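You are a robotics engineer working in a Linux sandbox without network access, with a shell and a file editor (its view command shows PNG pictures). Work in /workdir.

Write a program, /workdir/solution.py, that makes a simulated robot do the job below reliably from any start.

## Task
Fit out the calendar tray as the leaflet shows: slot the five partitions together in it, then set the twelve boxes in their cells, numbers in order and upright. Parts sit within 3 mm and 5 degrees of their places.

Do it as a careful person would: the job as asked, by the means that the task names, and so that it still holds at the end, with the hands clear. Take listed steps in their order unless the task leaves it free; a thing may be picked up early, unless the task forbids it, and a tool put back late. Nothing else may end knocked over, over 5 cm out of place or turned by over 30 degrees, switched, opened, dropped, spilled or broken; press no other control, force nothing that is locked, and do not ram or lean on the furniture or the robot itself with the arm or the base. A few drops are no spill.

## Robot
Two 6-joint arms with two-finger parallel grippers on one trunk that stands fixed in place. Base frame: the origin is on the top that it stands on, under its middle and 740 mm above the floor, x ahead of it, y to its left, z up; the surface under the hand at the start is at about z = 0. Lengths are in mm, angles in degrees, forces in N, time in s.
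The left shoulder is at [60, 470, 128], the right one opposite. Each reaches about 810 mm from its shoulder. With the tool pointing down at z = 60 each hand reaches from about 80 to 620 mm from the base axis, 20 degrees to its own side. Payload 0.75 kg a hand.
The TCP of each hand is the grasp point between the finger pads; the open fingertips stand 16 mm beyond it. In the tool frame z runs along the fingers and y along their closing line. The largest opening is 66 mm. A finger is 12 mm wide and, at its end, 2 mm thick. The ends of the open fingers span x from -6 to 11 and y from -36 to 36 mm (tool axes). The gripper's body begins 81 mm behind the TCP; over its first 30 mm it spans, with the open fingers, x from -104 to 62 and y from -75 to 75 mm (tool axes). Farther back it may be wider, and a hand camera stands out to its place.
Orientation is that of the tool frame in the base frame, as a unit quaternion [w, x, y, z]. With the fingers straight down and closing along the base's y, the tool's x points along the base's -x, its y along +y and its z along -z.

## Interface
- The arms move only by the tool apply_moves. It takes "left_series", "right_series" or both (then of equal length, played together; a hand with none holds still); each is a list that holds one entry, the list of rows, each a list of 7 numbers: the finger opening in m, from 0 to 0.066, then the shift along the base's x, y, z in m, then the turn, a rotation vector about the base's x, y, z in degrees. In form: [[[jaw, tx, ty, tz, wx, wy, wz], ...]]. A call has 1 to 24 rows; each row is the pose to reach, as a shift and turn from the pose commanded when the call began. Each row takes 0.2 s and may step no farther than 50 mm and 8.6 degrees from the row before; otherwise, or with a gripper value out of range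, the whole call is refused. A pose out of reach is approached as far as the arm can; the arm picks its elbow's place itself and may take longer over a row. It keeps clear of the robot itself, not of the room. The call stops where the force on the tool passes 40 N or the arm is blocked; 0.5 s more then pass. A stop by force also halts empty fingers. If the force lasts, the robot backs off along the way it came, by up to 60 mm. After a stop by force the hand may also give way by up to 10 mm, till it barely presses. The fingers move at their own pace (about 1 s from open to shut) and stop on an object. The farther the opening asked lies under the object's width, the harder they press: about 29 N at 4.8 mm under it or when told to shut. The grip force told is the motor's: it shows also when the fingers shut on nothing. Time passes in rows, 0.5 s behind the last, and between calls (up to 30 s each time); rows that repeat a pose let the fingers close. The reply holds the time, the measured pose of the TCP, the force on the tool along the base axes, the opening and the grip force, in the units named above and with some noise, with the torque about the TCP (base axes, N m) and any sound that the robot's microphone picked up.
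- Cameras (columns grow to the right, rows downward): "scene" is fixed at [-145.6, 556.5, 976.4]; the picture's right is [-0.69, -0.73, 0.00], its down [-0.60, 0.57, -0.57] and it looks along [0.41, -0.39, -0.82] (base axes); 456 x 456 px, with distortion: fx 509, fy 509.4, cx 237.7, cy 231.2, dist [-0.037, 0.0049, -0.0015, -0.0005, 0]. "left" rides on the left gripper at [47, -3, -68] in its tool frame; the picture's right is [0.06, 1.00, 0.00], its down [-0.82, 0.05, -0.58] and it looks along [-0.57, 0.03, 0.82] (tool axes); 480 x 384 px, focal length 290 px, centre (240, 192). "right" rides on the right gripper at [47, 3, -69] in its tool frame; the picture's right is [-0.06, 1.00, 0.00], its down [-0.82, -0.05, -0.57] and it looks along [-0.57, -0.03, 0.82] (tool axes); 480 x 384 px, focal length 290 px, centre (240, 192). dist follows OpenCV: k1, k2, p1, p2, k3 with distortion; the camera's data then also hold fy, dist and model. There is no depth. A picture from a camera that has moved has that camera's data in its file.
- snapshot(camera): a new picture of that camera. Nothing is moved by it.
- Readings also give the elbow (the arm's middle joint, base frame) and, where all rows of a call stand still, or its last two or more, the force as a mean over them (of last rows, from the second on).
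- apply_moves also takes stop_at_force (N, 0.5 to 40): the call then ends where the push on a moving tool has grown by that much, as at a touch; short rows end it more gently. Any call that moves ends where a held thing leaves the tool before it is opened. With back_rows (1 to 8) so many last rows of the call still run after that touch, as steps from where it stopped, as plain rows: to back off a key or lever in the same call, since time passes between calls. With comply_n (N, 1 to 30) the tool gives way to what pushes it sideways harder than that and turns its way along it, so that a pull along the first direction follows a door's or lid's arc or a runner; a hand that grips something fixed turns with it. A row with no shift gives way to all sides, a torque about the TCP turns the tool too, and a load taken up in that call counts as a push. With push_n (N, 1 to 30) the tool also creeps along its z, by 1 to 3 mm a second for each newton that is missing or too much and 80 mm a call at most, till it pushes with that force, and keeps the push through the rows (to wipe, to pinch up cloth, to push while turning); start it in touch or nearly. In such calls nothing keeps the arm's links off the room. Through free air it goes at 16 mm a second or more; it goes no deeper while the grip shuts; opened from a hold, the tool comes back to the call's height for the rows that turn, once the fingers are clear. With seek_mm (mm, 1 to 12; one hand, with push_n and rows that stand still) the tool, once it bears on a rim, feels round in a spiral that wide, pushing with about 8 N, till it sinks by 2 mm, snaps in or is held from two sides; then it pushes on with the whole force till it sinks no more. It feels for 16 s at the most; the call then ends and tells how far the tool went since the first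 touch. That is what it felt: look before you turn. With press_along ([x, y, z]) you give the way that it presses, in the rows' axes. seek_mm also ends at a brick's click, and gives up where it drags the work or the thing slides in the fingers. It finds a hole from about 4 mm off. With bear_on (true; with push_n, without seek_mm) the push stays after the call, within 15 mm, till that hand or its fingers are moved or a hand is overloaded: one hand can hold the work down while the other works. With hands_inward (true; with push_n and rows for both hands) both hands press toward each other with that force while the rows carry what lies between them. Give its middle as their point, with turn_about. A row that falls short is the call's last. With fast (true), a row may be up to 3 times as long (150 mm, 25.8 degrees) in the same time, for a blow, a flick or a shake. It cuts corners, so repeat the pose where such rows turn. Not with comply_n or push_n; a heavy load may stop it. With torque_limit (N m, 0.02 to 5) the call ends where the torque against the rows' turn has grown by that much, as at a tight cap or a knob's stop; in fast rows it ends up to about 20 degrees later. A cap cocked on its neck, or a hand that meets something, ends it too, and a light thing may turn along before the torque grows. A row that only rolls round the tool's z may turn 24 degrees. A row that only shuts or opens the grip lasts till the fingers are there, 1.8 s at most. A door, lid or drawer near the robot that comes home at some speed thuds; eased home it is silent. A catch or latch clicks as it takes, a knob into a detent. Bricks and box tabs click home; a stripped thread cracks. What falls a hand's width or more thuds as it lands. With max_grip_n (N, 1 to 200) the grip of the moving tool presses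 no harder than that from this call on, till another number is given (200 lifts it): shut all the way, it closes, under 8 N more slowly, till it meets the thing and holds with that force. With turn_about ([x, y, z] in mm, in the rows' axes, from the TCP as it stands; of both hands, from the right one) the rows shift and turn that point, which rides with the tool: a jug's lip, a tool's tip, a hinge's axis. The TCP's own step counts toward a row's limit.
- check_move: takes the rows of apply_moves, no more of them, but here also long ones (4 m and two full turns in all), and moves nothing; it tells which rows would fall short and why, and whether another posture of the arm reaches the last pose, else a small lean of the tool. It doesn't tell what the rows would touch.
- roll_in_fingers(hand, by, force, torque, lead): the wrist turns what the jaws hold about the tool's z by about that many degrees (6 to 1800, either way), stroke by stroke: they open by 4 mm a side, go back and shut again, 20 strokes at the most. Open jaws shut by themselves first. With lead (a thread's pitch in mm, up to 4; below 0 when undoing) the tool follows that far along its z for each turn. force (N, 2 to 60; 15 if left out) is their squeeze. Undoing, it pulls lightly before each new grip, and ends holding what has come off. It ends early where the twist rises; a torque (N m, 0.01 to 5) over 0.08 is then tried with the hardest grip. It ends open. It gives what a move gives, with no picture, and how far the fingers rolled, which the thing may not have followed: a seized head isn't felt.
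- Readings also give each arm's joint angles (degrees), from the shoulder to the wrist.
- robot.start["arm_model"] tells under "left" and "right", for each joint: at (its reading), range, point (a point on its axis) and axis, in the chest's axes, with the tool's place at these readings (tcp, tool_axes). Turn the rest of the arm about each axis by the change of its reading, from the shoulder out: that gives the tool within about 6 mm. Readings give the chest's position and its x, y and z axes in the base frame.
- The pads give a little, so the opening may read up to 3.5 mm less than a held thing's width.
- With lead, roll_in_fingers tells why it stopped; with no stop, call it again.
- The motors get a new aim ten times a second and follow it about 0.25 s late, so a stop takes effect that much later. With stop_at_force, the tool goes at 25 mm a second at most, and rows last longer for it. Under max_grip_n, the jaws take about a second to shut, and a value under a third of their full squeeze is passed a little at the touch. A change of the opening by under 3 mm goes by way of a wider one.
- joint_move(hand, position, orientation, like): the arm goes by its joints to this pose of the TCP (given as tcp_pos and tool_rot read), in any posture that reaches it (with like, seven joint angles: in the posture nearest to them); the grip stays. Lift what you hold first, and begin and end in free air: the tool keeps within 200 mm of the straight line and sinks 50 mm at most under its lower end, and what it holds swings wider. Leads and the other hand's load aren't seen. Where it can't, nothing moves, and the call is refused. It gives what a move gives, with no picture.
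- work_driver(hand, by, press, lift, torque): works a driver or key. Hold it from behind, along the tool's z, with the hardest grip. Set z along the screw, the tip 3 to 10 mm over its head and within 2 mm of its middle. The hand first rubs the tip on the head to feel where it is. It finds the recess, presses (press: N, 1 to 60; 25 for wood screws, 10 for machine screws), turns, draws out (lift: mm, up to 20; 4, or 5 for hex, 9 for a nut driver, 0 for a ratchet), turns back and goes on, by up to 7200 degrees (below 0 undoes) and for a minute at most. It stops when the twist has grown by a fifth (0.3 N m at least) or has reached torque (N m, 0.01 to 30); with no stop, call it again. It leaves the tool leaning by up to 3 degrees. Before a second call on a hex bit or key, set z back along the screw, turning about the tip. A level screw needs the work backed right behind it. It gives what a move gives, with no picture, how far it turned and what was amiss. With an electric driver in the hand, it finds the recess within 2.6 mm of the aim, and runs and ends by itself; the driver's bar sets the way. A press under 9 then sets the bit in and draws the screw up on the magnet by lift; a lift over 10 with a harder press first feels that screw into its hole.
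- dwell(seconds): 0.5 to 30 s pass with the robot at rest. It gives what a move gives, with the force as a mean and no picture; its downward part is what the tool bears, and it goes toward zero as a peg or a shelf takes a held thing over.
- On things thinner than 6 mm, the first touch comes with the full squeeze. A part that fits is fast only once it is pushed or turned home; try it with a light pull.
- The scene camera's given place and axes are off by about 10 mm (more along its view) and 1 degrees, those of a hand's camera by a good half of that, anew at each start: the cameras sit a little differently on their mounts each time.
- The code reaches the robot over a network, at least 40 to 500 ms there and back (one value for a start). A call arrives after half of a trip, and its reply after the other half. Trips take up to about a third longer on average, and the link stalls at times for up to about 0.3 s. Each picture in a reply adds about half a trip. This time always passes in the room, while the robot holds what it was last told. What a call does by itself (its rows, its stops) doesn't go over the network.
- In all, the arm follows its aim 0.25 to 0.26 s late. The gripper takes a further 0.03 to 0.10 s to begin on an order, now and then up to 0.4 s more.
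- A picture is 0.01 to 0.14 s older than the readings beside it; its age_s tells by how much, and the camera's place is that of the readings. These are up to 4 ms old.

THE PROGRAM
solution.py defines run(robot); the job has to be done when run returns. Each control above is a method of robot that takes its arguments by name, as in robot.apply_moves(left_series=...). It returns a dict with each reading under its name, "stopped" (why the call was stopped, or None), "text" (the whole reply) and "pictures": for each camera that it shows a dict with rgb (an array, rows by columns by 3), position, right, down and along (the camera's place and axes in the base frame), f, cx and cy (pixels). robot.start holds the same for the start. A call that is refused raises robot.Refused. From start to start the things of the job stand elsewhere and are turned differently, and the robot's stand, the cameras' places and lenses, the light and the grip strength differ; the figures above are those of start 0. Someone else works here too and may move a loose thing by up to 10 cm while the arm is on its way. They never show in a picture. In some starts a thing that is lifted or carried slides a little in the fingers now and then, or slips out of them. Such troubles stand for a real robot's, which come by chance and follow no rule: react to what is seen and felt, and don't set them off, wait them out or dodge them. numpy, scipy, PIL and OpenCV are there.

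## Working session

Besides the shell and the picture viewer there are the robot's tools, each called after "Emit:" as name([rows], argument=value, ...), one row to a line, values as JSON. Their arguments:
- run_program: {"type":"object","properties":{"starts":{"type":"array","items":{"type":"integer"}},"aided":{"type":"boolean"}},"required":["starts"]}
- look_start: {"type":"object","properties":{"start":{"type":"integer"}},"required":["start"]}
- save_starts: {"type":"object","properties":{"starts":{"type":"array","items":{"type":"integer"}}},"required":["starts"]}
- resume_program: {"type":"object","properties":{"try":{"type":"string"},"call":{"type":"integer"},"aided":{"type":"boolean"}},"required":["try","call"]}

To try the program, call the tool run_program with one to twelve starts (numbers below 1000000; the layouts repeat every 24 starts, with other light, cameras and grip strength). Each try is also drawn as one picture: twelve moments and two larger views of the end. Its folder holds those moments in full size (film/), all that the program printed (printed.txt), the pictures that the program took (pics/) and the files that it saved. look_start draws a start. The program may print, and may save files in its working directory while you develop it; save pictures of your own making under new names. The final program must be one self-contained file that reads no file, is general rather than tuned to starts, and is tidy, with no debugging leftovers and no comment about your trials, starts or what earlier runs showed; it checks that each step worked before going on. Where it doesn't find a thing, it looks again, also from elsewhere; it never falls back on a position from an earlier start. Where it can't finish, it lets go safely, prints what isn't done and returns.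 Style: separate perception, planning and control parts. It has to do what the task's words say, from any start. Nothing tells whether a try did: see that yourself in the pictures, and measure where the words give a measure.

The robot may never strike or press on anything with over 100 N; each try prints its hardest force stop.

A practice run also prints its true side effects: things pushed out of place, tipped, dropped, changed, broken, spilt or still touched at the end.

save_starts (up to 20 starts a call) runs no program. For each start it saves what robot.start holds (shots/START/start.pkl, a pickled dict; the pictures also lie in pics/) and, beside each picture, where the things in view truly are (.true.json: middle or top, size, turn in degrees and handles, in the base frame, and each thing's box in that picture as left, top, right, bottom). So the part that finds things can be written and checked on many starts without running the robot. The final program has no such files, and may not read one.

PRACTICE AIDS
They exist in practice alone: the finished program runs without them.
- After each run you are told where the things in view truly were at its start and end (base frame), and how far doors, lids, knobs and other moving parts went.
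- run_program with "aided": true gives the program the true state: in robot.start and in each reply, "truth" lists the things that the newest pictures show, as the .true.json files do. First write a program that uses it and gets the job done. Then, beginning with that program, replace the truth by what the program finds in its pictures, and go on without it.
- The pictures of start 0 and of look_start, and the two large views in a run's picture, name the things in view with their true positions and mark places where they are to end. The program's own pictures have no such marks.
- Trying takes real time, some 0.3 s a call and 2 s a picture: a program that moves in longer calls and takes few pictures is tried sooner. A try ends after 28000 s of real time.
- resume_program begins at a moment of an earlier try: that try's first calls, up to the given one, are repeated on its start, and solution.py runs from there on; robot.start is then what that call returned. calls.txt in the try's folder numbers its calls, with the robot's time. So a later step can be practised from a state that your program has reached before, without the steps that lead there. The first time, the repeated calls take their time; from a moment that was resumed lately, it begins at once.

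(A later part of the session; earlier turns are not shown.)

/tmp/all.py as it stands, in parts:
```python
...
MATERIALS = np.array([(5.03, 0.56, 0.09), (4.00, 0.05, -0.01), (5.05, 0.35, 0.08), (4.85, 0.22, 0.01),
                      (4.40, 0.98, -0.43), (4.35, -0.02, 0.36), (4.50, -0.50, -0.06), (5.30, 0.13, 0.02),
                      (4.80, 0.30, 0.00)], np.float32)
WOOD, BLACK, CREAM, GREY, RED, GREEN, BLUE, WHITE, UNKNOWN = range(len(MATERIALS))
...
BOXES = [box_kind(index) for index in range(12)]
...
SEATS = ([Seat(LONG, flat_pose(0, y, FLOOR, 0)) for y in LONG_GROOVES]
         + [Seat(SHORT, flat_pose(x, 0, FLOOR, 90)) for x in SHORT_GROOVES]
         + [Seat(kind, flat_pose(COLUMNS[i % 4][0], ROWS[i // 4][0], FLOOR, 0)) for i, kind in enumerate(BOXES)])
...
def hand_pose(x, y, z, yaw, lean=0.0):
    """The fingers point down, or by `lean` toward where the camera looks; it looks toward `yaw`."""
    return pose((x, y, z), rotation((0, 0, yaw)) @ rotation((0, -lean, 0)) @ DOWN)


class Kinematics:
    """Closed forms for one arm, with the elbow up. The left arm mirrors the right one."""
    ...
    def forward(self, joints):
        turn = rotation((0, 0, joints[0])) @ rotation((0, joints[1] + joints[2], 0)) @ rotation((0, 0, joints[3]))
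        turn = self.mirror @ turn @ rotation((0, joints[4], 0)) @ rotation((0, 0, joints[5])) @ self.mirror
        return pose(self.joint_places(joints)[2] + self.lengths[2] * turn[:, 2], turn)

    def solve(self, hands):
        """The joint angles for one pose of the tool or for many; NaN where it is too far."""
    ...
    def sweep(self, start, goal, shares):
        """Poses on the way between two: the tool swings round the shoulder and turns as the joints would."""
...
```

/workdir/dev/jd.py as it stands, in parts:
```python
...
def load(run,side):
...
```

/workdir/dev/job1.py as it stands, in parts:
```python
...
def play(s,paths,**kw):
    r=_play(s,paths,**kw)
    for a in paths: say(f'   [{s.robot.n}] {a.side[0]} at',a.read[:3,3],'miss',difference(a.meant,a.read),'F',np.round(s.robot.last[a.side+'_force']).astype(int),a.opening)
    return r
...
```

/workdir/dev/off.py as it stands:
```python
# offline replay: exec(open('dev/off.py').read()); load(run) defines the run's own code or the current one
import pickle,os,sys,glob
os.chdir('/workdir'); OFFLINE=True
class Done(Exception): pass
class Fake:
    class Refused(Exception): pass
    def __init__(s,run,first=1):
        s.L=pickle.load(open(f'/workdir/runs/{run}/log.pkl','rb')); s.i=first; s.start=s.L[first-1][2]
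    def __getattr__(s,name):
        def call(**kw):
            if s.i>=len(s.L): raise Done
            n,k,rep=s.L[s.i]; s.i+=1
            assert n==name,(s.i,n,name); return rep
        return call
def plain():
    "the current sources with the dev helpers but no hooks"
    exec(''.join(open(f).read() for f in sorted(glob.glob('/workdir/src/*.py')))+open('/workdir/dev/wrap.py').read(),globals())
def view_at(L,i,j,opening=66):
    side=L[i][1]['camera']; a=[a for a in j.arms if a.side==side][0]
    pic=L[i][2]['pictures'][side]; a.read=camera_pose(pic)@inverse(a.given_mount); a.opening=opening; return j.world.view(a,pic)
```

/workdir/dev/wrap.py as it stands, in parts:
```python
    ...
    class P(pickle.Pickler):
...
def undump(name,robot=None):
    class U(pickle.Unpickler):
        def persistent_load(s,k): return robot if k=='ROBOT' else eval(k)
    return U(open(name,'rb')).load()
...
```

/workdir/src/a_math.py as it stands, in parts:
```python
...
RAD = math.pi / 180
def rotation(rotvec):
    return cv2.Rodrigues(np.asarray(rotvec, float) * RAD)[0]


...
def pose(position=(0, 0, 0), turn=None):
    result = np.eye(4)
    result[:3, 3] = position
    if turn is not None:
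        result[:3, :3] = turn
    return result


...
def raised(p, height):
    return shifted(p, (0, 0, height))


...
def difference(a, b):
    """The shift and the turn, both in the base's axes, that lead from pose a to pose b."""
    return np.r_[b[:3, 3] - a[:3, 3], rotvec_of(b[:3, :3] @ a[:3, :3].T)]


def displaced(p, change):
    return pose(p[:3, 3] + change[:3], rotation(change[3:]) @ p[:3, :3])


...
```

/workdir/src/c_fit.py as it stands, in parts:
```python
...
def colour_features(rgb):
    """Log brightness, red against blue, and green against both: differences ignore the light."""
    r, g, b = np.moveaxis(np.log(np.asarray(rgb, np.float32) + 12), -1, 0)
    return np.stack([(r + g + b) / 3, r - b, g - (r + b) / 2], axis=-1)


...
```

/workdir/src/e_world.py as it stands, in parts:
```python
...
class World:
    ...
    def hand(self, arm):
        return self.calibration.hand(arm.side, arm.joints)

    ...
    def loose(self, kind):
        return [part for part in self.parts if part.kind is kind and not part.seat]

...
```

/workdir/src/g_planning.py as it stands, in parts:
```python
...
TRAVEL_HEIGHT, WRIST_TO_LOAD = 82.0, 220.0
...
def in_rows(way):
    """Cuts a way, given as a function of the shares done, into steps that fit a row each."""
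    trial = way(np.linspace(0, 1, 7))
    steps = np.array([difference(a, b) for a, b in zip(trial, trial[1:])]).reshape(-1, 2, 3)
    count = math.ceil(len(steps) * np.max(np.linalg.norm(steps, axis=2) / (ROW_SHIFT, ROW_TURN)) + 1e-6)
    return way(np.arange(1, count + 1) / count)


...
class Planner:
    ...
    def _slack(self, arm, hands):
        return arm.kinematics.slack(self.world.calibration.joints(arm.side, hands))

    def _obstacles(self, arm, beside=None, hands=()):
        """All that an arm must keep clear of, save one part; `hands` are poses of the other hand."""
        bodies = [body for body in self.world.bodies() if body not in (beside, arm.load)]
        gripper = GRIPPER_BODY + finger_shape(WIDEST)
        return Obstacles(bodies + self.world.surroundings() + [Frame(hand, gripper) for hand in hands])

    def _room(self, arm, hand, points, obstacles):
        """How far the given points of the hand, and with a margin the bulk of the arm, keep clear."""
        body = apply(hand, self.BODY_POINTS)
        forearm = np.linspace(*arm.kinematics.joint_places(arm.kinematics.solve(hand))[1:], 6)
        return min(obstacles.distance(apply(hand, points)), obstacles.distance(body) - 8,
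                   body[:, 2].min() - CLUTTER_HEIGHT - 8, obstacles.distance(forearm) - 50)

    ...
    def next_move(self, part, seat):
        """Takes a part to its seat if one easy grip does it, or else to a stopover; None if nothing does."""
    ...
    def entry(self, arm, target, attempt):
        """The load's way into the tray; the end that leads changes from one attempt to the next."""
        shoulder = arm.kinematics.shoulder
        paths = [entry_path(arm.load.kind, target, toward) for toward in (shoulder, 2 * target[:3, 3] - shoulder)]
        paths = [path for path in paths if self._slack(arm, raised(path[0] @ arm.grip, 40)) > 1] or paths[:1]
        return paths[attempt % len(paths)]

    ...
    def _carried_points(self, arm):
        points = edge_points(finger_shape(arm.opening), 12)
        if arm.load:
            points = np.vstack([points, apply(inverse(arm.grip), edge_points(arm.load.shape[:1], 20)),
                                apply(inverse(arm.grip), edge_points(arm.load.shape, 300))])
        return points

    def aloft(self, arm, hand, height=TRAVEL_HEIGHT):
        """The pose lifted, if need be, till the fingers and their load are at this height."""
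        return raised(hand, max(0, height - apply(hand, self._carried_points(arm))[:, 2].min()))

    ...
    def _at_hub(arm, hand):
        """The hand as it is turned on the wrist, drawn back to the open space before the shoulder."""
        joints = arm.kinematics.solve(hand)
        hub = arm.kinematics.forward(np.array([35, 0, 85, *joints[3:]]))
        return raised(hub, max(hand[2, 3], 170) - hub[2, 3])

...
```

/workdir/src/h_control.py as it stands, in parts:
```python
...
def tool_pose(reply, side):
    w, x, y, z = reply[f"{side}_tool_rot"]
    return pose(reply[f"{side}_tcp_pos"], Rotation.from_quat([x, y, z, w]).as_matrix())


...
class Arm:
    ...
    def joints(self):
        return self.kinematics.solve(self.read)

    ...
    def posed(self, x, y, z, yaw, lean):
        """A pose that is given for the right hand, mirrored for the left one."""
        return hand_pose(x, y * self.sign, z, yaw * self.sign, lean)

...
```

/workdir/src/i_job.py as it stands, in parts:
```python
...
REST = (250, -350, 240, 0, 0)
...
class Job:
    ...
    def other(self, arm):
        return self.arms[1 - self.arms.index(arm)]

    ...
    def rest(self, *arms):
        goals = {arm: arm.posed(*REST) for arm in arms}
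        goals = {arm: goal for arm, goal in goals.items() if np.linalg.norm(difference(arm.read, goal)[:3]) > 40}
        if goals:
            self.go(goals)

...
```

```bash
cd /workdir; cat dev/jd.py; cat > dev/t33.py <<'E'
exec(open('/workdir/dev/off.py').read()); plain()
def series(run):
    L=pickle.load(open(f'runs/{run}/log.pkl','rb')); st=L[0][2]; out={}
    for side in ('left','right'):
        K=Kinematics(st['arm_model'][side],st['chest position']); told=tool_pose(st,side); q=K.solve(told); R=[]
        for i,(n,kw,rep) in enumerate(L):
            if n=='apply_moves' and f'{side}_series' in kw:
                rows=np.array(kw[f'{side}_series'][0]); P=np.array([displaced(told,np.r_[r[1:4]*1000,r[4:]]) for r in rows]); told=P[-1]
                R.append(dict(i=i,cmds=K.solve(P),read=K.solve(tool_pose(rep,side)),z=told[2,3],open=rep[side+'_opening'],F=rep[side+'_force'],t=rep['time_s']))
        out[side]=(K,R)
    return out
if __name__=='__main__':
  for s in (0,1,2,3,6,7,8,9,10,11,12):
    for side,(K,R) in series(f'018_start{s}').items():
        txt=f'{s:2d} {side[0]}'
        X=[(r['read']-r['cmds'][-1],r['read'],r['read']-p['read'],r['cmds']) for p,r in zip(R,R[1:]) if r['z']>75]
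        e=np.array([x[0] for x in X]); q=np.array([x[1] for x in X]); d=np.array([x[2] for x in X])
        lever=np.sin(RAD*(q[:,1]+K.crank))+np.sin(RAD*(q[:,1]+q[:,2]))
        for j in range(6):
            h=[];ok=[]
            for x in X:
                c=np.diff(x[3][:,j]); c=c[np.abs(c)>.02]; h.append(np.sign(c[-1]) if len(c) else 0); ok.append(len(c)>1 and np.all(np.sign(c[-2:])==h[-1]) and abs(x[2][j])>.3)
            h=np.array(h);ok=np.array(ok); l=lever-1.5
            A=np.c_[np.ones_like(h),-h,l,-h*l][:,:4 if j==1 else 2]
            w=np.linalg.lstsq(A[ok],e[ok,j],rcond=None)[0]; txt+=f' | '+' '.join(f'{v:5.2f}' for v in w)+f' ~{np.std(e[ok,j]-A[ok]@w):.2f}'
        print(txt)
E
python dev/t33.py
```

```text
# joint data: per call, commanded joints of every row and the reading after it
import pickle,glob,sys
exec(''.join(open(f).read() for f in sorted(glob.glob('/workdir/src/*.py'))))
np.set_printoptions(linewidth=200,suppress=True,precision=2)
def load(run,side):
    L=pickle.load(open(f'/workdir/runs/{run}/log.pkl','rb')); st=L[0][2]
    K=Kinematics(st['arm_model'][side],st['chest position']); told=tool_pose(st,side); out=[]
    for i,(n,k,r) in enumerate(L):
        if n=='snapshot' or i==0: continue
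        ser=k.get(side+'_series'); rows=[told]
        if ser:
            rows=[displaced(told,np.array(x[1:])*[1e3,1e3,1e3,1,1,1]) for x in ser[0]]; told=rows[-1]
        out.append(dict(i=i,moved=bool(ser),C=K.solve(np.array(rows)),q=K.solve(tool_pose(r,side)),t=r['time_s'],F=np.array(r[side+'_force'])))
    return K,out
if __name__=='__main__':
    K,D=load(sys.argv[1],sys.argv[2]); a,b=map(int,sys.argv[3:5]); p=None
    for d in D:
        if p and a<=d['i']<=b: print(d['i'],len(d['C']),'dt %.1f'%(d['t']-p['t']),'dC',d['C'][-1]-p['C'][-1],'dq',d['q']-p['q'],'res',d['q']-d['C'][-1])
        p=d
 0 l | -0.23  0.04 ~0.43 |  0.88  1.09  2.12  0.15 ~0.66 | -0.65  0.39 ~1.06 |  0.39  0.22 ~0.70 |  1.43  0.26 ~1.25 | -0.07  0.28 ~0.81
 0 r | -0.27  0.07 ~0.50 |  1.14  1.13  2.83 -0.13 ~0.80 | -1.71  0.15 ~1.54 |  0.26  0.28 ~1.02 |  2.38  0.16 ~1.57 | -0.17  0.64 ~0.79
 1 l | -0.16  0.08 ~0.54 |  0.69  1.18  1.72  0.20 ~0.68 | -0.77  0.43 ~0.90 |  0.10  0.35 ~1.22 |  1.77  0.10 ~1.12 | -0.03  0.24 ~1.07
 1 r | -0.20  0.07 ~0.50 |  1.14  1.06  2.24  0.26 ~0.57 | -0.84  0.35 ~0.96 |  0.20  0.23 ~0.98 |  1.63  0.22 ~1.25 | -0.06  0.16 ~0.97
 2 l | -0.11  0.11 ~0.46 |  0.79  1.06  1.67  0.35 ~0.54 | -0.28  0.53 ~0.79 | -0.00  0.36 ~0.85 |  0.88  0.19 ~0.87 |  0.17  0.26 ~0.71
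 2 r | -0.30  0.02 ~0.51 |  0.79  1.02  1.92  0.22 ~0.77 | -0.80  0.34 ~1.18 |  0.39  0.21 ~0.98 |  1.75  0.08 ~1.52 | -0.39  0.30 ~0.78
 3 l | -0.07  0.05 ~0.45 |  1.05  1.09  1.80  0.66 ~0.54 | -0.36  0.41 ~0.74 |  0.24  0.07 ~0.77 |  1.09  0.28 ~0.96 |  0.02  0.12 ~0.75
 3 r |  0.12  0.14 ~0.40 |  1.16  1.02  2.10  0.25 ~0.54 | -0.60  0.35 ~0.99 |  0.07  0.05 ~0.68 |  1.14  0.14 ~1.13 |  0.06  0.19 ~0.57
 6 l | -0.18  0.04 ~0.43 |  0.98  1.05  2.07  0.25 ~0.62 | -0.48  0.26 ~0.93 |  0.26  0.20 ~0.79 |  1.47  0.08 ~1.20 | -0.15  0.25 ~0.74
 6 r | -0.40 -0.08 ~0.66 |  0.74  1.12  2.10  0.13 ~0.71 | -1.29  0.34 ~1.20 |  0.35  0.23 ~1.10 |  2.42  0.05 ~1.53 | -0.50  0.23 ~1.18
 7 l | -0.25 -0.08 ~0.44 |  0.93  0.99  1.05  0.64 ~0.46 | -0.46  0.43 ~0.66 |  0.42  0.01 ~0.64 |  1.24  0.38 ~0.94 | -0.37  0.26 ~0.43
 7 r | -0.45 -0.00 ~0.58 |  1.08  1.14  1.16  0.78 ~0.80 | -1.44  0.31 ~1.11 |  0.48  0.04 ~0.88 |  2.09  0.30 ~1.40 | -0.49  0.34 ~0.69
 8 l | -0.19  0.02 ~0.43 |  0.88  1.07  1.66  0.55 ~0.58 | -0.84  0.22 ~0.89 |  0.34  0.33 ~1.01 |  1.72  0.08 ~1.16 | -0.28  0.26 ~0.92
 8 r | -0.29  0.06 ~0.45 |  0.90  0.92  1.68  0.49 ~0.61 | -0.51  0.35 ~0.90 | -0.11  0.09 ~1.06 |  1.30  0.25 ~1.13 |  0.17  0.14 ~0.83
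 9 l | -0.07  0.09 ~0.47 |  0.85  1.15  1.62  0.30 ~0.47 |  0.08  0.33 ~0.63 |  0.15  0.23 ~0.63 |  0.68  0.15 ~0.71 | -0.12  0.11 ~0.57
 9 r | -0.43 -0.00 ~0.55 |  0.99  1.20  2.54 -0.02 ~0.68 | -1.78  0.27 ~1.16 |  0.56  0.33 ~0.99 |  2.68 -0.01 ~1.42 | -0.16  0.51 ~0.98
10 l | -0.42 -0.10 ~0.55 |  0.80  1.17  0.48  1.18 ~0.63 | -1.58  0.40 ~0.87 |  0.54  0.03 ~0.95 |  2.30  0.32 ~1.31 | -0.71  0.19 ~0.74
10 r | -0.26  0.19 ~0.39 |  1.22  1.01  1.08  0.20 ~0.41 | -0.69  0.43 ~0.53 |  0.17  0.25 ~0.65 |  1.16  0.12 ~0.74 | -0.41  0.24 ~0.55
11 l | -0.41 -0.03 ~0.51 |  1.12  1.14  0.83  1.02 ~0.52 | -1.28  0.28 ~0.72 |  0.59 -0.01 ~0.84 |  1.89  0.01 ~1.23 | -0.61  0.17 ~0.51
11 r | -0.25 -0.03 ~0.52 |  0.84  1.15  0.84  0.69 ~0.64 | -0.98  0.43 ~0.85 |  0.35  0.10 ~1.04 |  1.73  0.38 ~1.17 | -0.31  0.37 ~0.95
12 l | -0.25  0.06 ~0.38 |  0.86  1.03  1.84  0.14 ~0.64 | -0.34  0.23 ~0.92 |  0.11  0.12 ~0.86 |  1.34  0.20 ~1.18 |  0.08  0.23 ~0.81
12 r | -0.22  0.11 ~0.46 |  1.02  1.09  2.14  0.24 ~0.64 | -0.80  0.38 ~1.06 |  0.35  0.22 ~0.94 |  1.63  0.20 ~1.18 | -0.37  0.34 ~0.89
```

```bash
cd /workdir; cat > dev/t34.py <<'E'
__name__='x'
exec(open('/workdir/dev/t33.py').read())
for s,side in ((7,'right'),(8,'left')):
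    K,R=series(f'018_start{s}')[side]; rest=hand_pose(250,-350 if side=='right' else 350,240,0,0)
    print(s,side)
    for r in R:
        rd=K.forward(r['read'])
        if np.linalg.norm(rd[:3,3]-rest[:3,3])<15: print(r['i'],round(r['t']),difference(rd,K.forward(r['cmds'][-1])))
E
python dev/t34.py | awk 'NR<6 || NR%3==0'
```

```text
7 right
1 3 [ 0.9  -0.62 -7.87 -0.41 -0.26  0.04]
24 32 [-0.23 -0.25 -6.63 -0.62 -0.4   0.39]
45 74 [-2.74 -1.48 -4.43 -0.23 -0.22 -0.12]
74 134 [-0.33 -1.33 -5.37 -0.19 -0.3   0.03]
140 268 [-1.14  0.85 -4.83 -0.1  -0.35 -0.41]
330 608 [-1.83  0.38 -5.65 -0.35 -0.33  0.26]
399 702 [-1.65  0.21 -5.61 -0.39 -0.28  0.29]
492 834 [-1.63  0.31 -7.41 -0.48 -0.51  0.35]
584 962 [-1.04  0.35 -5.88 -0.31 -0.32  0.44]
653 1056 [-0.55  0.61 -7.08 -0.24 -0.19  0.29]
722 1151 [-0.87 -0.13 -4.74 -0.32 -0.64  0.44]
791 1248 [-1.76  0.69 -6.46 -0.21 -0.19  0.27]
865 1364 [-0.48  0.99 -5.63 -0.26 -0.38  0.06]
1012 1649 [-1.75  0.28 -7.55 -0.47 -0.29  0.09]
1182 1968 [-1.2   0.92 -4.68  0.   -0.42 -0.29]
24 38 [-0.6  -0.04 -4.76  0.42 -0.71 -0.26]
156 316 [-0.23  0.18 -4.15  0.11 -0.5   0.35]
284 605 [-0.97 -0.68 -4.35  0.   -0.4   0.45]
373 794 [-0.26 -0.23 -5.15  0.16 -0.39  0.25]
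524 1118 [-0.06  0.5  -4.07  0.4  -0.54 -0.14]
```

```bash
cd /workdir; cat > dev/t35.py <<'E'
__name__='x'
exec(open('/workdir/dev/t33.py').read())
def data(run):
    out={}
    for side,(K,R) in series(run).items():
        D=[]; last=R[0]['cmds'][-1]
        for p,r in zip(R,R[1:]):
            c=r['cmds'][-1]; T=K.forward(c); J=np.array([K.solve(pose(np.eye(3)[k]*.1)@T if k<3 else T@pose(turn=rotation(np.eye(3)[k-3]*.1)))-c for k in range(6)]).T/.1
            D.append(dict(r,J=J,prev=p['read'],pc=p['cmds'][-1],e=r['read']-c))
        out[side]=(K,D)
    return out
def feats(K,q):
    up=np.sin(RAD*(q[1]+K.crank)); fo=np.sin(RAD*(q[1]+q[2])); return up,fo
def headings(d):
    c=np.diff(np.vstack([d['pc'],d['cmds']]),axis=0); h=np.zeros(6); amount=np.zeros(6)
    for j in range(6):
        x=c[:,j][np.abs(c[:,j])>.005][::-1]
        if len(x): h[j]=np.sign(x[0]); k=np.argmax(np.r_[np.sign(x)!=h[j],True]); amount[j]=abs(x[:k].sum())
    return h,amount
def design(K,d):
    h,am=headings(d); up,fo=feats(K,d['read']); l=up+fo-1.5
    A=np.zeros((6,6+2+6+1+2)); A[:,:6]=d['J']; A[1,6]=1; A[1,7]=l; A[np.arange(6),8+np.arange(6)]=-h; A[1,14]=-h[1]*l; A[2,15]=1; A[4,16]=1
    return A,am>np.array([.6,3.2,1.6,.7,.8,.7])
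def fit(K,D):
    D=[d for d in D if d['z']>75]; X=[design(K,d) for d in D]
    A=np.concatenate([a[o] for a,o in X]); y=np.concatenate([d['e'][o] for d,(a,o) in zip(D,X)]); jn=np.concatenate([np.arange(6)[o] for a,o in X])
    w=np.linalg.lstsq(A,y,rcond=None)[0]; return w,[np.std((y-A@w)[jn==j]) for j in range(6)]
if len(sys.argv)>1:
  for s in (0,1,2,3,6,7,8,9,10,11,12):
    for side,(K,D) in data(f'018_start{s}').items():
        w,sd=fit(K,D); print(f'{s:2d}',side[0],w[:6].round(1),'sag',w[[6,7,15,16]],'play',w[8:15],'sd',np.array(sd))
E
python dev/t35.py 1
```

```text
 0 l [-0.5  0.3  8.   1.  -0.7 -0.1] sag [1.32 1.06 0.38 0.  ] play [0.16 1.19 0.53 0.14 0.25 0.23 0.57] sd [0.19 0.22 0.35 0.17 0.27 0.28]
 0 r [ 0.8 -1.4 12.1 -1.2 -0.8  0.2] sag [ 1.31  1.08  0.55 -0.16] play [0.12 1.01 0.36 0.12 0.24 0.2  0.49] sd [0.19 0.42 0.53 0.19 0.33 0.31]
 1 l [-0.9  1.4 10.2  0.9 -0.8 -0. ] sag [ 1.32  1.05  0.55 -0.08] play [0.15 1.25 0.53 0.11 0.23 0.17 0.64] sd [0.14 0.12 0.25 0.18 0.21 0.25]
 1 r [-0.3 -0.6  8.1 -0.9 -0.8 -0. ] sag [ 1.31  1.01  0.43 -0.05] play [0.15 1.12 0.47 0.14 0.27 0.19 0.57] sd [0.12 0.16 0.24 0.16 0.21 0.25]
 2 l [-1.1  0.6  7.9  0.8 -0.7  0. ] sag [ 1.32  0.96  0.46 -0.1 ] play [0.15 1.04 0.48 0.11 0.21 0.19 0.52] sd [0.21 0.2  0.28 0.16 0.23 0.24]
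 2 r [-0.5 -1.6 11.1 -1.1 -0.8  0.1] sag [ 1.47  1.08  0.46 -0.17] play [0.13 1.11 0.36 0.11 0.18 0.25 0.79] sd [0.13 0.19 0.33 0.16 0.25 0.22]
 3 l [-0.9  0.2  5.2  0.4 -1.  -0.1] sag [1.23 0.98 0.36 0.02] play [0.15 1.1  0.48 0.15 0.26 0.22 0.6 ] sd [0.15 0.23 0.24 0.17 0.21 0.24]
 3 r [-0.8  0.2  6.1  0.  -1.   0. ] sag [ 1.29  1.01  0.52 -0.13] play [0.14 1.01 0.47 0.17 0.17 0.19 0.58] sd [0.13 0.22 0.4  0.16 0.28 0.2 ]
 6 l [-0.9  1.2  6.6  0.8 -0.8  0. ] sag [ 1.24  0.83  0.46 -0.07] play [0.17 1.03 0.44 0.17 0.21 0.23 0.51] sd [0.12 0.2  0.3  0.17 0.27 0.23]
 6 r [-0.3 -1.9 12.  -1.3 -0.6 -0. ] sag [1.32 0.99 0.35 0.05] play [0.09 1.18 0.53 0.17 0.24 0.25 0.56] sd [0.15 0.17 0.29 0.17 0.24 0.25]
 7 l [-1.5  1.4  6.4  0.7 -0.6 -0.1] sag [1.35 1.05 0.34 0.01] play [0.1  1.06 0.51 0.09 0.29 0.17 0.59] sd [0.18 0.21 0.32 0.14 0.25 0.24]
 7 r [-0.2 -1.3  9.7 -1.1 -0.8 -0. ] sag [1.28 0.97 0.24 0.15] play [0.19 1.15 0.41 0.12 0.22 0.18 0.63] sd [0.2  0.22 0.35 0.14 0.25 0.29]
 8 l [-0.8  1.2  9.6  0.9 -0.7 -0.1] sag [ 1.41  1.08  0.5  -0.11] play [0.14 1.18 0.39 0.18 0.24 0.17 0.72] sd [0.11 0.14 0.28 0.18 0.24 0.2 ]
 8 r [-0.2 -1.8  8.  -0.9 -0.8  0.1] sag [ 1.33  1.07  0.39 -0.03] play [0.12 1.07 0.37 0.17 0.24 0.19 0.58] sd [0.12 0.14 0.28 0.18 0.23 0.24]
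 9 l [-1.5  1.   4.1  0.2 -0.8  0. ] sag [1.39 1.08 0.16 0.14] play [0.18 1.23 0.38 0.13 0.17 0.3  0.59] sd [0.14 0.16 0.27 0.16 0.23 0.21]
 9 r [-0.6 -1.7 12.2 -1.3 -0.7  0.1] sag [1.44 0.98 0.23 0.05] play [0.15 1.11 0.44 0.15 0.27 0.21 0.58] sd [0.14 0.15 0.27 0.18 0.26 0.24]
10 l [-1.2  1.8 12.   1.1 -0.8  0. ] sag [1.29 0.83 0.27 0.09] play [0.14 1.08 0.48 0.13 0.25 0.13 0.53] sd [0.16 0.18 0.27 0.14 0.21 0.24]
10 r [ 1.2 -0.5  4.9 -0.  -0.9  0. ] sag [1.25 0.91 0.28 0.11] play [0.16 1.13 0.49 0.14 0.24 0.21 0.56] sd [0.15 0.15 0.24 0.14 0.21 0.26]
11 l [-0.4  1.   8.5  1.  -0.8  0.1] sag [1.31 1.03 0.28 0.08] play [0.17 1.02 0.51 0.13 0.19 0.14 0.42] sd [0.12 0.12 0.19 0.15 0.18 0.2 ]
11 r [-1.2 -0.8  9.2 -1.  -0.8 -0. ] sag [1.33 0.88 0.27 0.06] play [0.16 1.12 0.44 0.12 0.23 0.15 0.56] sd [0.13 0.15 0.19 0.15 0.18 0.23]
12 l [-0.8  1.6  5.4  0.7 -0.7 -0.1] sag [1.31 1.2  0.26 0.18] play [0.13 1.2  0.41 0.17 0.22 0.22 0.47] sd [0.18 0.24 0.42 0.21 0.29 0.25]
12 r [-0.3 -0.3  8.1 -0.9 -0.7 -0.1] sag [1.23 0.99 0.45 0.04] play [0.18 1.1  0.51 0.16 0.26 0.23 0.65] sd [0.18 0.2  0.36 0.15 0.3  0.26]
```

```bash
cd /workdir; cat > dev/t36.py <<'E'
exec(open('/workdir/dev/t35.py').read().split('if len(sys.argv)')[0])
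def show(run,side,a,b):
    K,D=data(run)[side]; w,sd=fit(K,D)
    for d in D:
        if a<=d['i']<=b:
            A,ok=design(K,d); h,am=headings(d); B=A.copy(); B[:,8:15]=0; play=-(A-B)@w*h
            r=(d['e']-B@w)
            print(d['i'],len(d['cmds']),'J2 cmd',(d['cmds'][:,1]-d['prev'][1]+(B@w)[1]).round(1)[-7:],'moved %.2f'%(d['read'][1]-d['prev'][1]),'e/play %.2f'%(r[1]/play[1] if play[1] else 0),'| J3',(d['cmds'][:,2]-d['prev'][2]+(B@w)[2]).round(1)[-7:],'moved %.2f'%(d['read'][2]-d['prev'][2]),'e %.2f'%r[2],'J5 e %.2f'%r[4])
show('018_start8','left',55,90); print(); show('018_start7','right',878,908)
E
python dev/t36.py
```

```text
55 5 J2 cmd [-1.4 -1.6 -1.8 -2.  -2. ] moved -0.82 e/play 1.04 | J3 [-0.5 -0.6 -0.8 -0.9 -0.9] moved -0.75 e 0.17 J5 e -0.09
56 6 J2 cmd [-1.6 -2.  -2.4 -2.8 -3.3 -3.3] moved -2.09 e/play 0.99 | J3 [-0.7 -1.  -1.4 -1.8 -2.2 -2.2] moved -2.08 e 0.14 J5 e -0.05
57 20 J2 cmd [ 8.1  9.   9.9 10.7 11.6 12.5 13.3] moved 11.88 e/play -1.08 | J3 [-20.9 -22.6 -24.2 -25.9 -27.5 -29.1 -30.7] moved -29.98 e 0.70 J5 e -0.40
58 9 J2 cmd [5.2 6.1 7.  7.8 8.7 6.  6. ] moved 6.55 e/play 0.39 | J3 [ -7.6  -9.2 -10.8 -12.4 -14.1 -11.1 -11.1] moved -11.12 e 0.01 J5 e 0.18
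60 7 J2 cmd [2.2 2.4 2.7 2.9 2.9 3.  3. ] moved 1.95 e/play -0.73 | J3 [0.4 0.5 0.6 0.7 1.1 1.5 1.5] moved 0.53 e -1.01 J5 e 0.73
63 4 J2 cmd [-2.   0.9  0.9  0.9] moved 0.20 e/play -0.50 | J3 [2.1 2.2 2.6 2.6] moved 2.01 e -0.58 J5 e 0.13
64 4 J2 cmd [-2.3  0.5  0.5  0.5] moved 0.01 e/play -0.36 | J3 [1.5 1.8 2.1 2.1] moved 1.96 e -0.14 J5 e -0.05
65 14 J2 cmd [0.8 0.9 1.4 2.1 2.7 3.3 3.3] moved 1.42 e/play -1.33 | J3 [ 2.2  2.4  0.7 -0.2 -1.2 -2.1 -2.1] moved -1.38 e 0.72 J5 e -0.65
68 5 J2 cmd [-1.5 -1.5 -1.6 -1.7 -1.7] moved -0.06 e/play 1.13 | J3 [-1.7 -2.1 -2.4 -2.8 -2.8] moved -3.21 e -0.43 J5 e 0.45
69 7 J2 cmd [-1.6 -1.7 -1.7 -1.8 -1.8  0.9  0.9] moved -0.41 e/play -0.93 | J3 [-0.6 -1.4 -2.3 -3.2 -4.1 -5.2 -5.2] moved -4.74 e 0.45 J5 e -0.38
70 8 J2 cmd [3.5 4.5 5.5 6.6 3.8 3.7 3.7] moved 5.01 e/play 0.90 | J3 [ -4.5  -6.4  -8.4 -10.6  -8.9  -8.3  -8.3] moved -9.63 e -1.35 J5 e 0.93
71 3 J2 cmd [-1.6 -1.7 -1.7] moved -0.13 e/play 1.10 | J3 [0.4 1.2 1.2] moved 0.15 e -1.01 J5 e 0.81
72 8 J2 cmd [-4.6 -5.7 -6.7 -7.7 -7.7 -7.7 -7.7] moved -6.10 e/play 1.12 | J3 [ 6.7  8.9 10.9 12.8 13.3 13.8 13.8] moved 12.61 e -1.15 J5 e 0.86
75 6 J2 cmd [1.  1.2 1.4 1.4 1.5 1.5] moved 0.12 e/play -0.95 | J3 [1.8 2.  2.2 2.6 3.  3. ] moved 2.74 e -0.26 J5 e 0.20
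76 5 J2 cmd [1.4 1.6 1.6 1.7 1.7] moved 0.38 e/play -0.93 | J3 [0.7 0.9 1.3 1.6 1.6] moved 1.44 e -0.19 J5 e 0.06
77 16 J2 cmd [2.  2.  2.6 3.3 3.9 4.6 4.6] moved 2.67 e/play -1.33 | J3 [ 2.4  2.6  0.8 -0.2 -1.1 -2.1 -2.1] moved -1.69 e 0.44 J5 e 0.11
80 5 J2 cmd [-1.  -1.1 -1.1 -1.2 -1.2] moved 0.11 e/play 0.92 | J3 [-1.8 -2.1 -2.5 -2.9 -2.9] moved -2.92 e -0.06 J5 e -0.11
81 7 J2 cmd [-1.2 -1.3 -1.4 -1.4  1.4  1.5  1.5] moved 0.24 e/play -0.86 | J3 [-1.2 -2.1 -3.1 -4.1 -5.4 -6.7 -6.7] moved -6.65 e 0.01 J5 e -0.07
82 5 J2 cmd [-2.7 -3.6 -3.6 -3.6 -3.6] moved -2.68 e/play 0.67 | J3 [3.2 5.2 5.6 6.1 6.1] moved 6.17 e 0.07 J5 e -0.09
85 6 J2 cmd [1.8 2.  2.3 2.3 2.3 2.3] moved 1.06 e/play -0.88 | J3 [0.2 0.2 0.2 0.6 1.  1. ] moved 1.03 e -0.01 J5 e -0.06
86 5 J2 cmd [1.2 1.2 1.2 1.2 1.2] moved 0.20 e/play -0.73 | J3 [0.5 0.9 1.3 1.7 1.7] moved 0.61 e -1.05 J5 e 0.70
87 16 J2 cmd [1.4 1.4 2.1 2.7 3.4 4.1 4.1] moved 2.47 e/play -1.13 | J3 [ 4.   4.2  2.4  1.4  0.3 -0.7 -0.7] moved -0.50 e 0.22 J5 e 0.28
88 5 J2 cmd [1.6 1.7 1.8 1.9 1.9] moved 0.57 e/play -0.93 | J3 [1.1 1.4 1.7 2.  2. ] moved 1.44 e -0.55 J5 e 0.42
89 5 J2 cmd [1.4 1.5 1.6 1.8 1.8] moved 0.37 e/play -0.96 | J3 [1.  1.3 1.6 1.9 1.9] moved 1.34 e -0.52 J5 e 0.45
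90 3 J2 cmd [-0.2 -0.2 -0.2] moved -0.07 e/play 0.10 | J3 [0.3 0.3 0.3] moved -0.23 e -0.50 J5 e 0.43

878 6 J2 cmd [-1.4 -1.7 -2.1 -2.3 -2.6 -2.6] moved -1.28 e/play 1.10 | J3 [-0.8 -1.3 -1.8 -2.3 -2.9 -2.9] moved -2.42 e 0.47 J5 e -0.46
879 20 J2 cmd [ 0.5  0.4  0.2  0.1 -0.  -0.1 -0.2] moved -0.45 e/play -0.23 | J3 [-9.9 -9.7 -9.5 -9.3 -9.2 -9.1 -9. ] moved -8.40 e 0.56 J5 e 0.07
880 2 J2 cmd [0.5 0.5] moved 0.11 e/play -0.28 | J3 [1.9 1.9] moved 2.18 e 0.24 J5 e 0.02
882 4 J2 cmd [-2.2  0.3  0.3  0.3] moved -0.50 e/play -0.69 | J3 [0.4 0.7 1.1 1.1] moved 1.08 e 0.00 J5 e -0.18
885 6 J2 cmd [1.3 1.8 2.3 2.4 2.5 2.5] moved 1.30 e/play -0.98 | J3 [-1.2 -1.6 -2.  -0.8 -0.5 -0.5] moved -1.04 e -0.53 J5 e 0.16
886 5 J2 cmd [-1.7 -1.8 -1.9 -1.9 -1.9] moved -0.42 e/play 1.23 | J3 [-1.4 -1.8 -2.1 -2.5 -2.5] moved -2.26 e 0.20 J5 e -0.18
887 19 J2 cmd [14.5 15.7 17.  18.3 15.6 15.6 15.6] moved 16.70 e/play 0.83 | J3 [-23.3 -25.4 -27.6 -29.9 -28.5 -27.9 -27.9] moved -29.16 e -1.26 J5 e 0.68
888 3 J2 cmd [-1.8 -1.9 -1.9] moved -0.28 e/play 1.17 | J3 [0.3 0.8 0.8] moved 0.07 e -0.70 J5 e 0.18
889 16 J2 cmd [-14.8 -15.8 -16.7 -17.7 -15.1 -15.1 -15.1] moved -15.72 e/play -0.54 | J3 [24.6 26.4 28.1 29.8 30.1 30.4 30.4] moved 30.56 e 0.15 J5 e -0.10
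892 5 J2 cmd [1.1 1.7 1.8 1.9 1.9] moved 0.69 e/play -0.95 | J3 [-1.4 -1.9 -0.7 -0.4 -0.4] moved -0.78 e -0.39 J5 e 0.23
893 5 J2 cmd [-1.7 -1.8 -1.8 -1.9 -1.9] moved -0.07 e/play 1.46 | J3 [-1.6 -1.9 -2.3 -2.6 -2.6] moved -3.10 e -0.45 J5 e 0.27
894 2 J2 cmd [-1.8 -1.8] moved -0.17 e/play 1.34 | J3 [0.4 0.4] moved 0.04 e -0.35 J5 e 0.19
895 18 J2 cmd [14.7 16.1 17.5 19.  16.3 16.2 16.2] moved 17.00 e/play 0.56 | J3 [-23.4 -25.8 -28.3 -31.  -29.5 -28.9 -28.9] moved -29.94 e -1.06 J5 e 0.55
896 4 J2 cmd [-1.8 -1.9 -2.  -2. ] moved -0.38 e/play 1.20 | J3 [0.3 0.9 1.5 1.5] moved 0.44 e -1.07 J5 e 0.41
897 16 J2 cmd [-15.2 -16.2 -17.1 -18.  -15.5 -15.4 -15.4] moved -16.02 e/play -0.47 | J3 [25.6 27.4 29.1 30.8 31.1 31.4 31.4] moved 30.91 e -0.54 J5 e 0.32
900 6 J2 cmd [0.5 0.5 0.6 0.6 0.7 0.7] moved -0.03 e/play -0.61 | J3 [1.  1.4 1.8 2.1 2.4 2.4] moved 2.02 e -0.42 J5 e 0.29
901 6 J2 cmd [0.8 0.9 1.  1.1 1.2 1.2] moved 0.03 e/play -0.91 | J3 [0.8 1.  1.3 1.6 1.9 1.9] moved 1.83 e -0.05 J5 e -0.01
902 20 J2 cmd [3.7 4.4 5.  5.7 6.3 7.  7.7] moved 6.48 e/play -0.92 | J3 [-1.2 -2.2 -3.2 -4.3 -5.4 -6.4 -7.5] moved -7.31 e 0.22 J5 e -0.06
903 3 J2 cmd [2.  2.7 2.7] moved 1.16 e/play -1.14 | J3 [-1.4 -2.6 -2.6] moved -1.69 e 0.88 J5 e -0.55
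904 4 J2 cmd [1.5 1.7 1.8 1.8] moved 0.17 e/play -1.24 | J3 [0.4 0.7 1.  1. ] moved 1.37 e 0.34 J5 e -0.39
905 5 J2 cmd [1.7 1.8 2.  2.1 2.1] moved 0.42 e/play -1.29 | J3 [0.1 0.4 0.7 0.9 0.9] moved 1.21 e 0.28 J5 e -0.27
906 3 J2 cmd [-0.4 -0.4 -0.4] moved 0.09 e/play 0.34 | J3 [-0.2 -0.2 -0.2] moved -0.07 e 0.10 J5 e -0.02
907 5 J2 cmd [-1.7 -1.8 -1.9 -2.  -2. ] moved -0.98 e/play 0.82 | J3 [-1.  -1.3 -1.5 -1.8 -1.8] moved -1.00 e 0.81 J5 e -0.73
908 6 J2 cmd [-1.1 -1.3 -1.5 -1.7 -1.9 -1.9] moved -0.66 e/play 0.95 | J3 [-1.7 -2.3 -3.  -3.7 -4.4 -4.4] moved -3.93 e 0.42 J5 e -0.35
```

```bash
cd /workdir; cat > dev/t37.py <<'E'
exec(open('/workdir/dev/t35.py').read().split('if len(sys.argv)')[0])
import re
V=lambda l,k:np.array(re.search(k+r' \[([^]]*)\]',l).group(1).split(),float)
out=[]
for s in (0,1,2,3,6,7,8,9,10,11,12):
    run=f'018_start{s}'; S=series(run); Q={r['i']:(K,r['read']) for K,R in S.values() for r in R}
    T=open(f'runs/{run}/dev.txt').read().split('\n')
    for i,l in enumerate(T):
        if 'follow 3 ' in l and all(T[i+k].startswith('   [') and 'rel' in T[i+k] for k in (1,2,3)) and 'FAILED' not in T[i+1]:
            n=int(re.search(r'\[(\d+)\]',T[i+2])[1]); K,q=Q[n]; m=V(T[i+2],'miss'); m3=V(T[i+3],'miss')
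            out.append((q[2],np.linalg.norm(m[:2]),m[2],m3[2],q[1]))
A=np.array(out); print(K.lengths,K.crank,len(A))
for lo,hi in ((0,35),(35,45),(45,55),(55,65),(65,80),(80,130)):
    B=A[(A[:,0]>=lo)&(A[:,0]<hi)]
    if len(B): print(lo,hi,len(B),'rms lateral %.2f z %.2f z after entry %.2f +- %.2f'%(np.sqrt(np.mean(B[:,1]**2)),np.sqrt(np.mean(B[:,2]**2)),B[:,3].mean(),B[:,3].std()),'J2',B[:,4].mean().round())
E
python dev/t37.py
```

```text
[np.float64(305.8476418087934), np.float64(300.1180101226849), np.float64(199.71001477141803)] 11.212389732852207 205
35 45 2 rms lateral 1.56 z 7.51 z after entry 1.77 +- 4.12 J2 49.0
45 55 19 rms lateral 0.92 z 3.77 z after entry 2.42 +- 2.96 J2 44.0
55 65 58 rms lateral 0.93 z 2.79 z after entry 1.74 +- 1.72 J2 38.0
65 80 62 rms lateral 0.94 z 0.99 z after entry 0.71 +- 1.09 J2 30.0
80 130 64 rms lateral 0.84 z 1.11 z after entry 0.81 +- 2.13 J2 17.0
```

```bash
cd /workdir; cat > dev/t38.py <<'E'
exec(open('/workdir/dev/off.py').read()); plain()
n,j=undump('runs/018_start8/ck14.pkl'); W,P=j.world,j.planner
p=W.loose(BOXES[10])[0]; m=P.next_move(p,SEATS[15]); arm=m.arm; print(p.pose[:3,3],m.target[:3,3],m.seat,W.leaflet.pose[:3,3])
o=j.other(arm); o.read=o.posed(*REST)
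arm.read=arm.kinematics.forward(W.calibration.joints(arm.side,raised(p.pose@m.grip,36))); arm.load,arm.grip,arm.opening=p,m.grip,12.3
goal=P.aloft(arm,raised(P.entry(arm,m.target,0)[0],30)@m.grip); K=arm.kinematics
start,points=W.hand(arm),P._carried_points(arm); ob=P._obstacles(arm,hands=[W.hand(o)])
print(K.solve(start),K.solve(goal))
for extra,hub in itertools.product((0,30,70),(False,True)):
    first,last=(P.aloft(arm,h,TRAVEL_HEIGHT+extra) for h in (start,raised(goal,10)))
    corners=[first,*(P._at_hub(arm,h) for h in (first,last) if hub),last]
    if np.isnan(K.solve(np.array(corners))).any(): print('nan'); continue
    over=[h for a,b in zip(corners,corners[1:]) for h in in_rows(lambda s:K.sweep(a,b,s))]
    print(extra,hub,'ends',[round(P._room(arm,h,points,ob)) for h in (first,last)],'slack',P._slack(arm,np.array(over)).min().round(),[round(P._room(arm,h,points,ob)) for h in over])
E
python dev/t38.py
```

```text
[ 630.27 -285.86    0.7 ] [274.35 -60.65   8.67] <__main__.Seat object at 0x7f21a3841f10> [531.59 -29.13   4.11]
[ 12.8   47.76  42.59  11.78  80.48 127.76] [55.14 16.2  86.59 14.39 70.37 89.69]
0 False ends [16, 38] slack 19.0 [-17, -20, -8, 17, 43, 44, 30, 31, 32, 33, 36, 38]
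0 True ends [16, 38] slack 27.0 [-4, 4, 28, 62, 60, 63, 55, 57, 58, 58, 58, 56, 53, 52, 43, 40, 39, 38]
nan
nan
nan
nan
```

```bash
cd /workdir; cat > dev/t39.py <<'E'
exec(open('/workdir/dev/off.py').read()); plain()
L=pickle.load(open('runs/018_start5/log.pkl','rb'))
im=L[174][2]['pictures']['right']['rgb'][::-1,::-1].astype(np.float32)
for x,y0,y1 in ((305,236,252),(305,268,284),(262,228,243),(175,216,230)):
    print(x,[im[y,x].astype(int).tolist() for y in range(y0,y1,2)]); print('   step',(colour_features(im[y1-2,x])-colour_features(im[y0+1,x])))
print(MATERIALS[GREY]-MATERIALS[WOOD])
E
python dev/t39.py; python - <<'E'
import re,glob,numpy as np
A=[]
for d in sorted(glob.glob('/workdir/runs/018*')):
    nm=''
    for l in open(d+'/dev.txt'):
        if l.startswith('=='): nm=l.split()[2]
        m=re.search(r'follow 3 \[([^]]*)\]',l)
        if m and '_start5' not in d:
            a=np.array(m[1].split(),float)
            if len(a)==8: A.append((nm=='box',*a))
A=np.array(A); np.set_printoptions(suppress=True,precision=2,linewidth=150)
for b in (0,1): print(np.percentile(A[A[:,0]==b][:,1:],(0,2,10,50),axis=0))
E
```

```text
305 [[144, 124, 95], [218, 192, 152], [233, 209, 175], [170, 156, 138], [61, 52, 41], [64, 55, 44], [62, 53, 43], [62, 53, 43]]
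   step [-1.11 -0.02 -0.02]
305 [[62, 53, 44], [62, 53, 43], [64, 55, 46], [63, 53, 43], [63, 53, 44], [64, 54, 44], [82, 73, 56], [157, 147, 123]]
   step [ 0.86 -0.07  0.05]
262 [[222, 192, 148], [223, 193, 149], [223, 194, 150], [227, 202, 165], [141, 128, 111], [54, 46, 37], [60, 52, 43], [62, 54, 44]]
   step [-1.13 -0.09 -0.03]
175 [[67, 63, 41], [54, 52, 31], [41, 37, 19], [118, 109, 96], [96, 87, 77], [55, 47, 37], [55, 45, 36]]
   step [-0.11 -0.07 -0.17]
[-0.18 -0.34 -0.08]
[[  0.77  48.86   0.8   67.67   0.52  30.78   0.76 126.62]
 [  0.8   49.     0.86  68.56   0.66  34.19   0.81 130.51]
 [  0.86  58.2    0.93  74.66   0.8   46.42   0.85 143.75]
 [  0.98  94.97   0.98 151.28   0.9   68.2    0.92 208.77]]
[[  0.75  31.54   0.74  12.64   0.61  12.41   0.69  32.94]
 [  0.78  40.27   0.83  16.65   0.67  28.19   0.73  49.66]
 [  0.83  60.74   0.91  58.26   0.83  35.7    0.79 109.72]
 [  0.9   81.99   0.97 115.45   0.95  45.26   0.91 171.54]]
```

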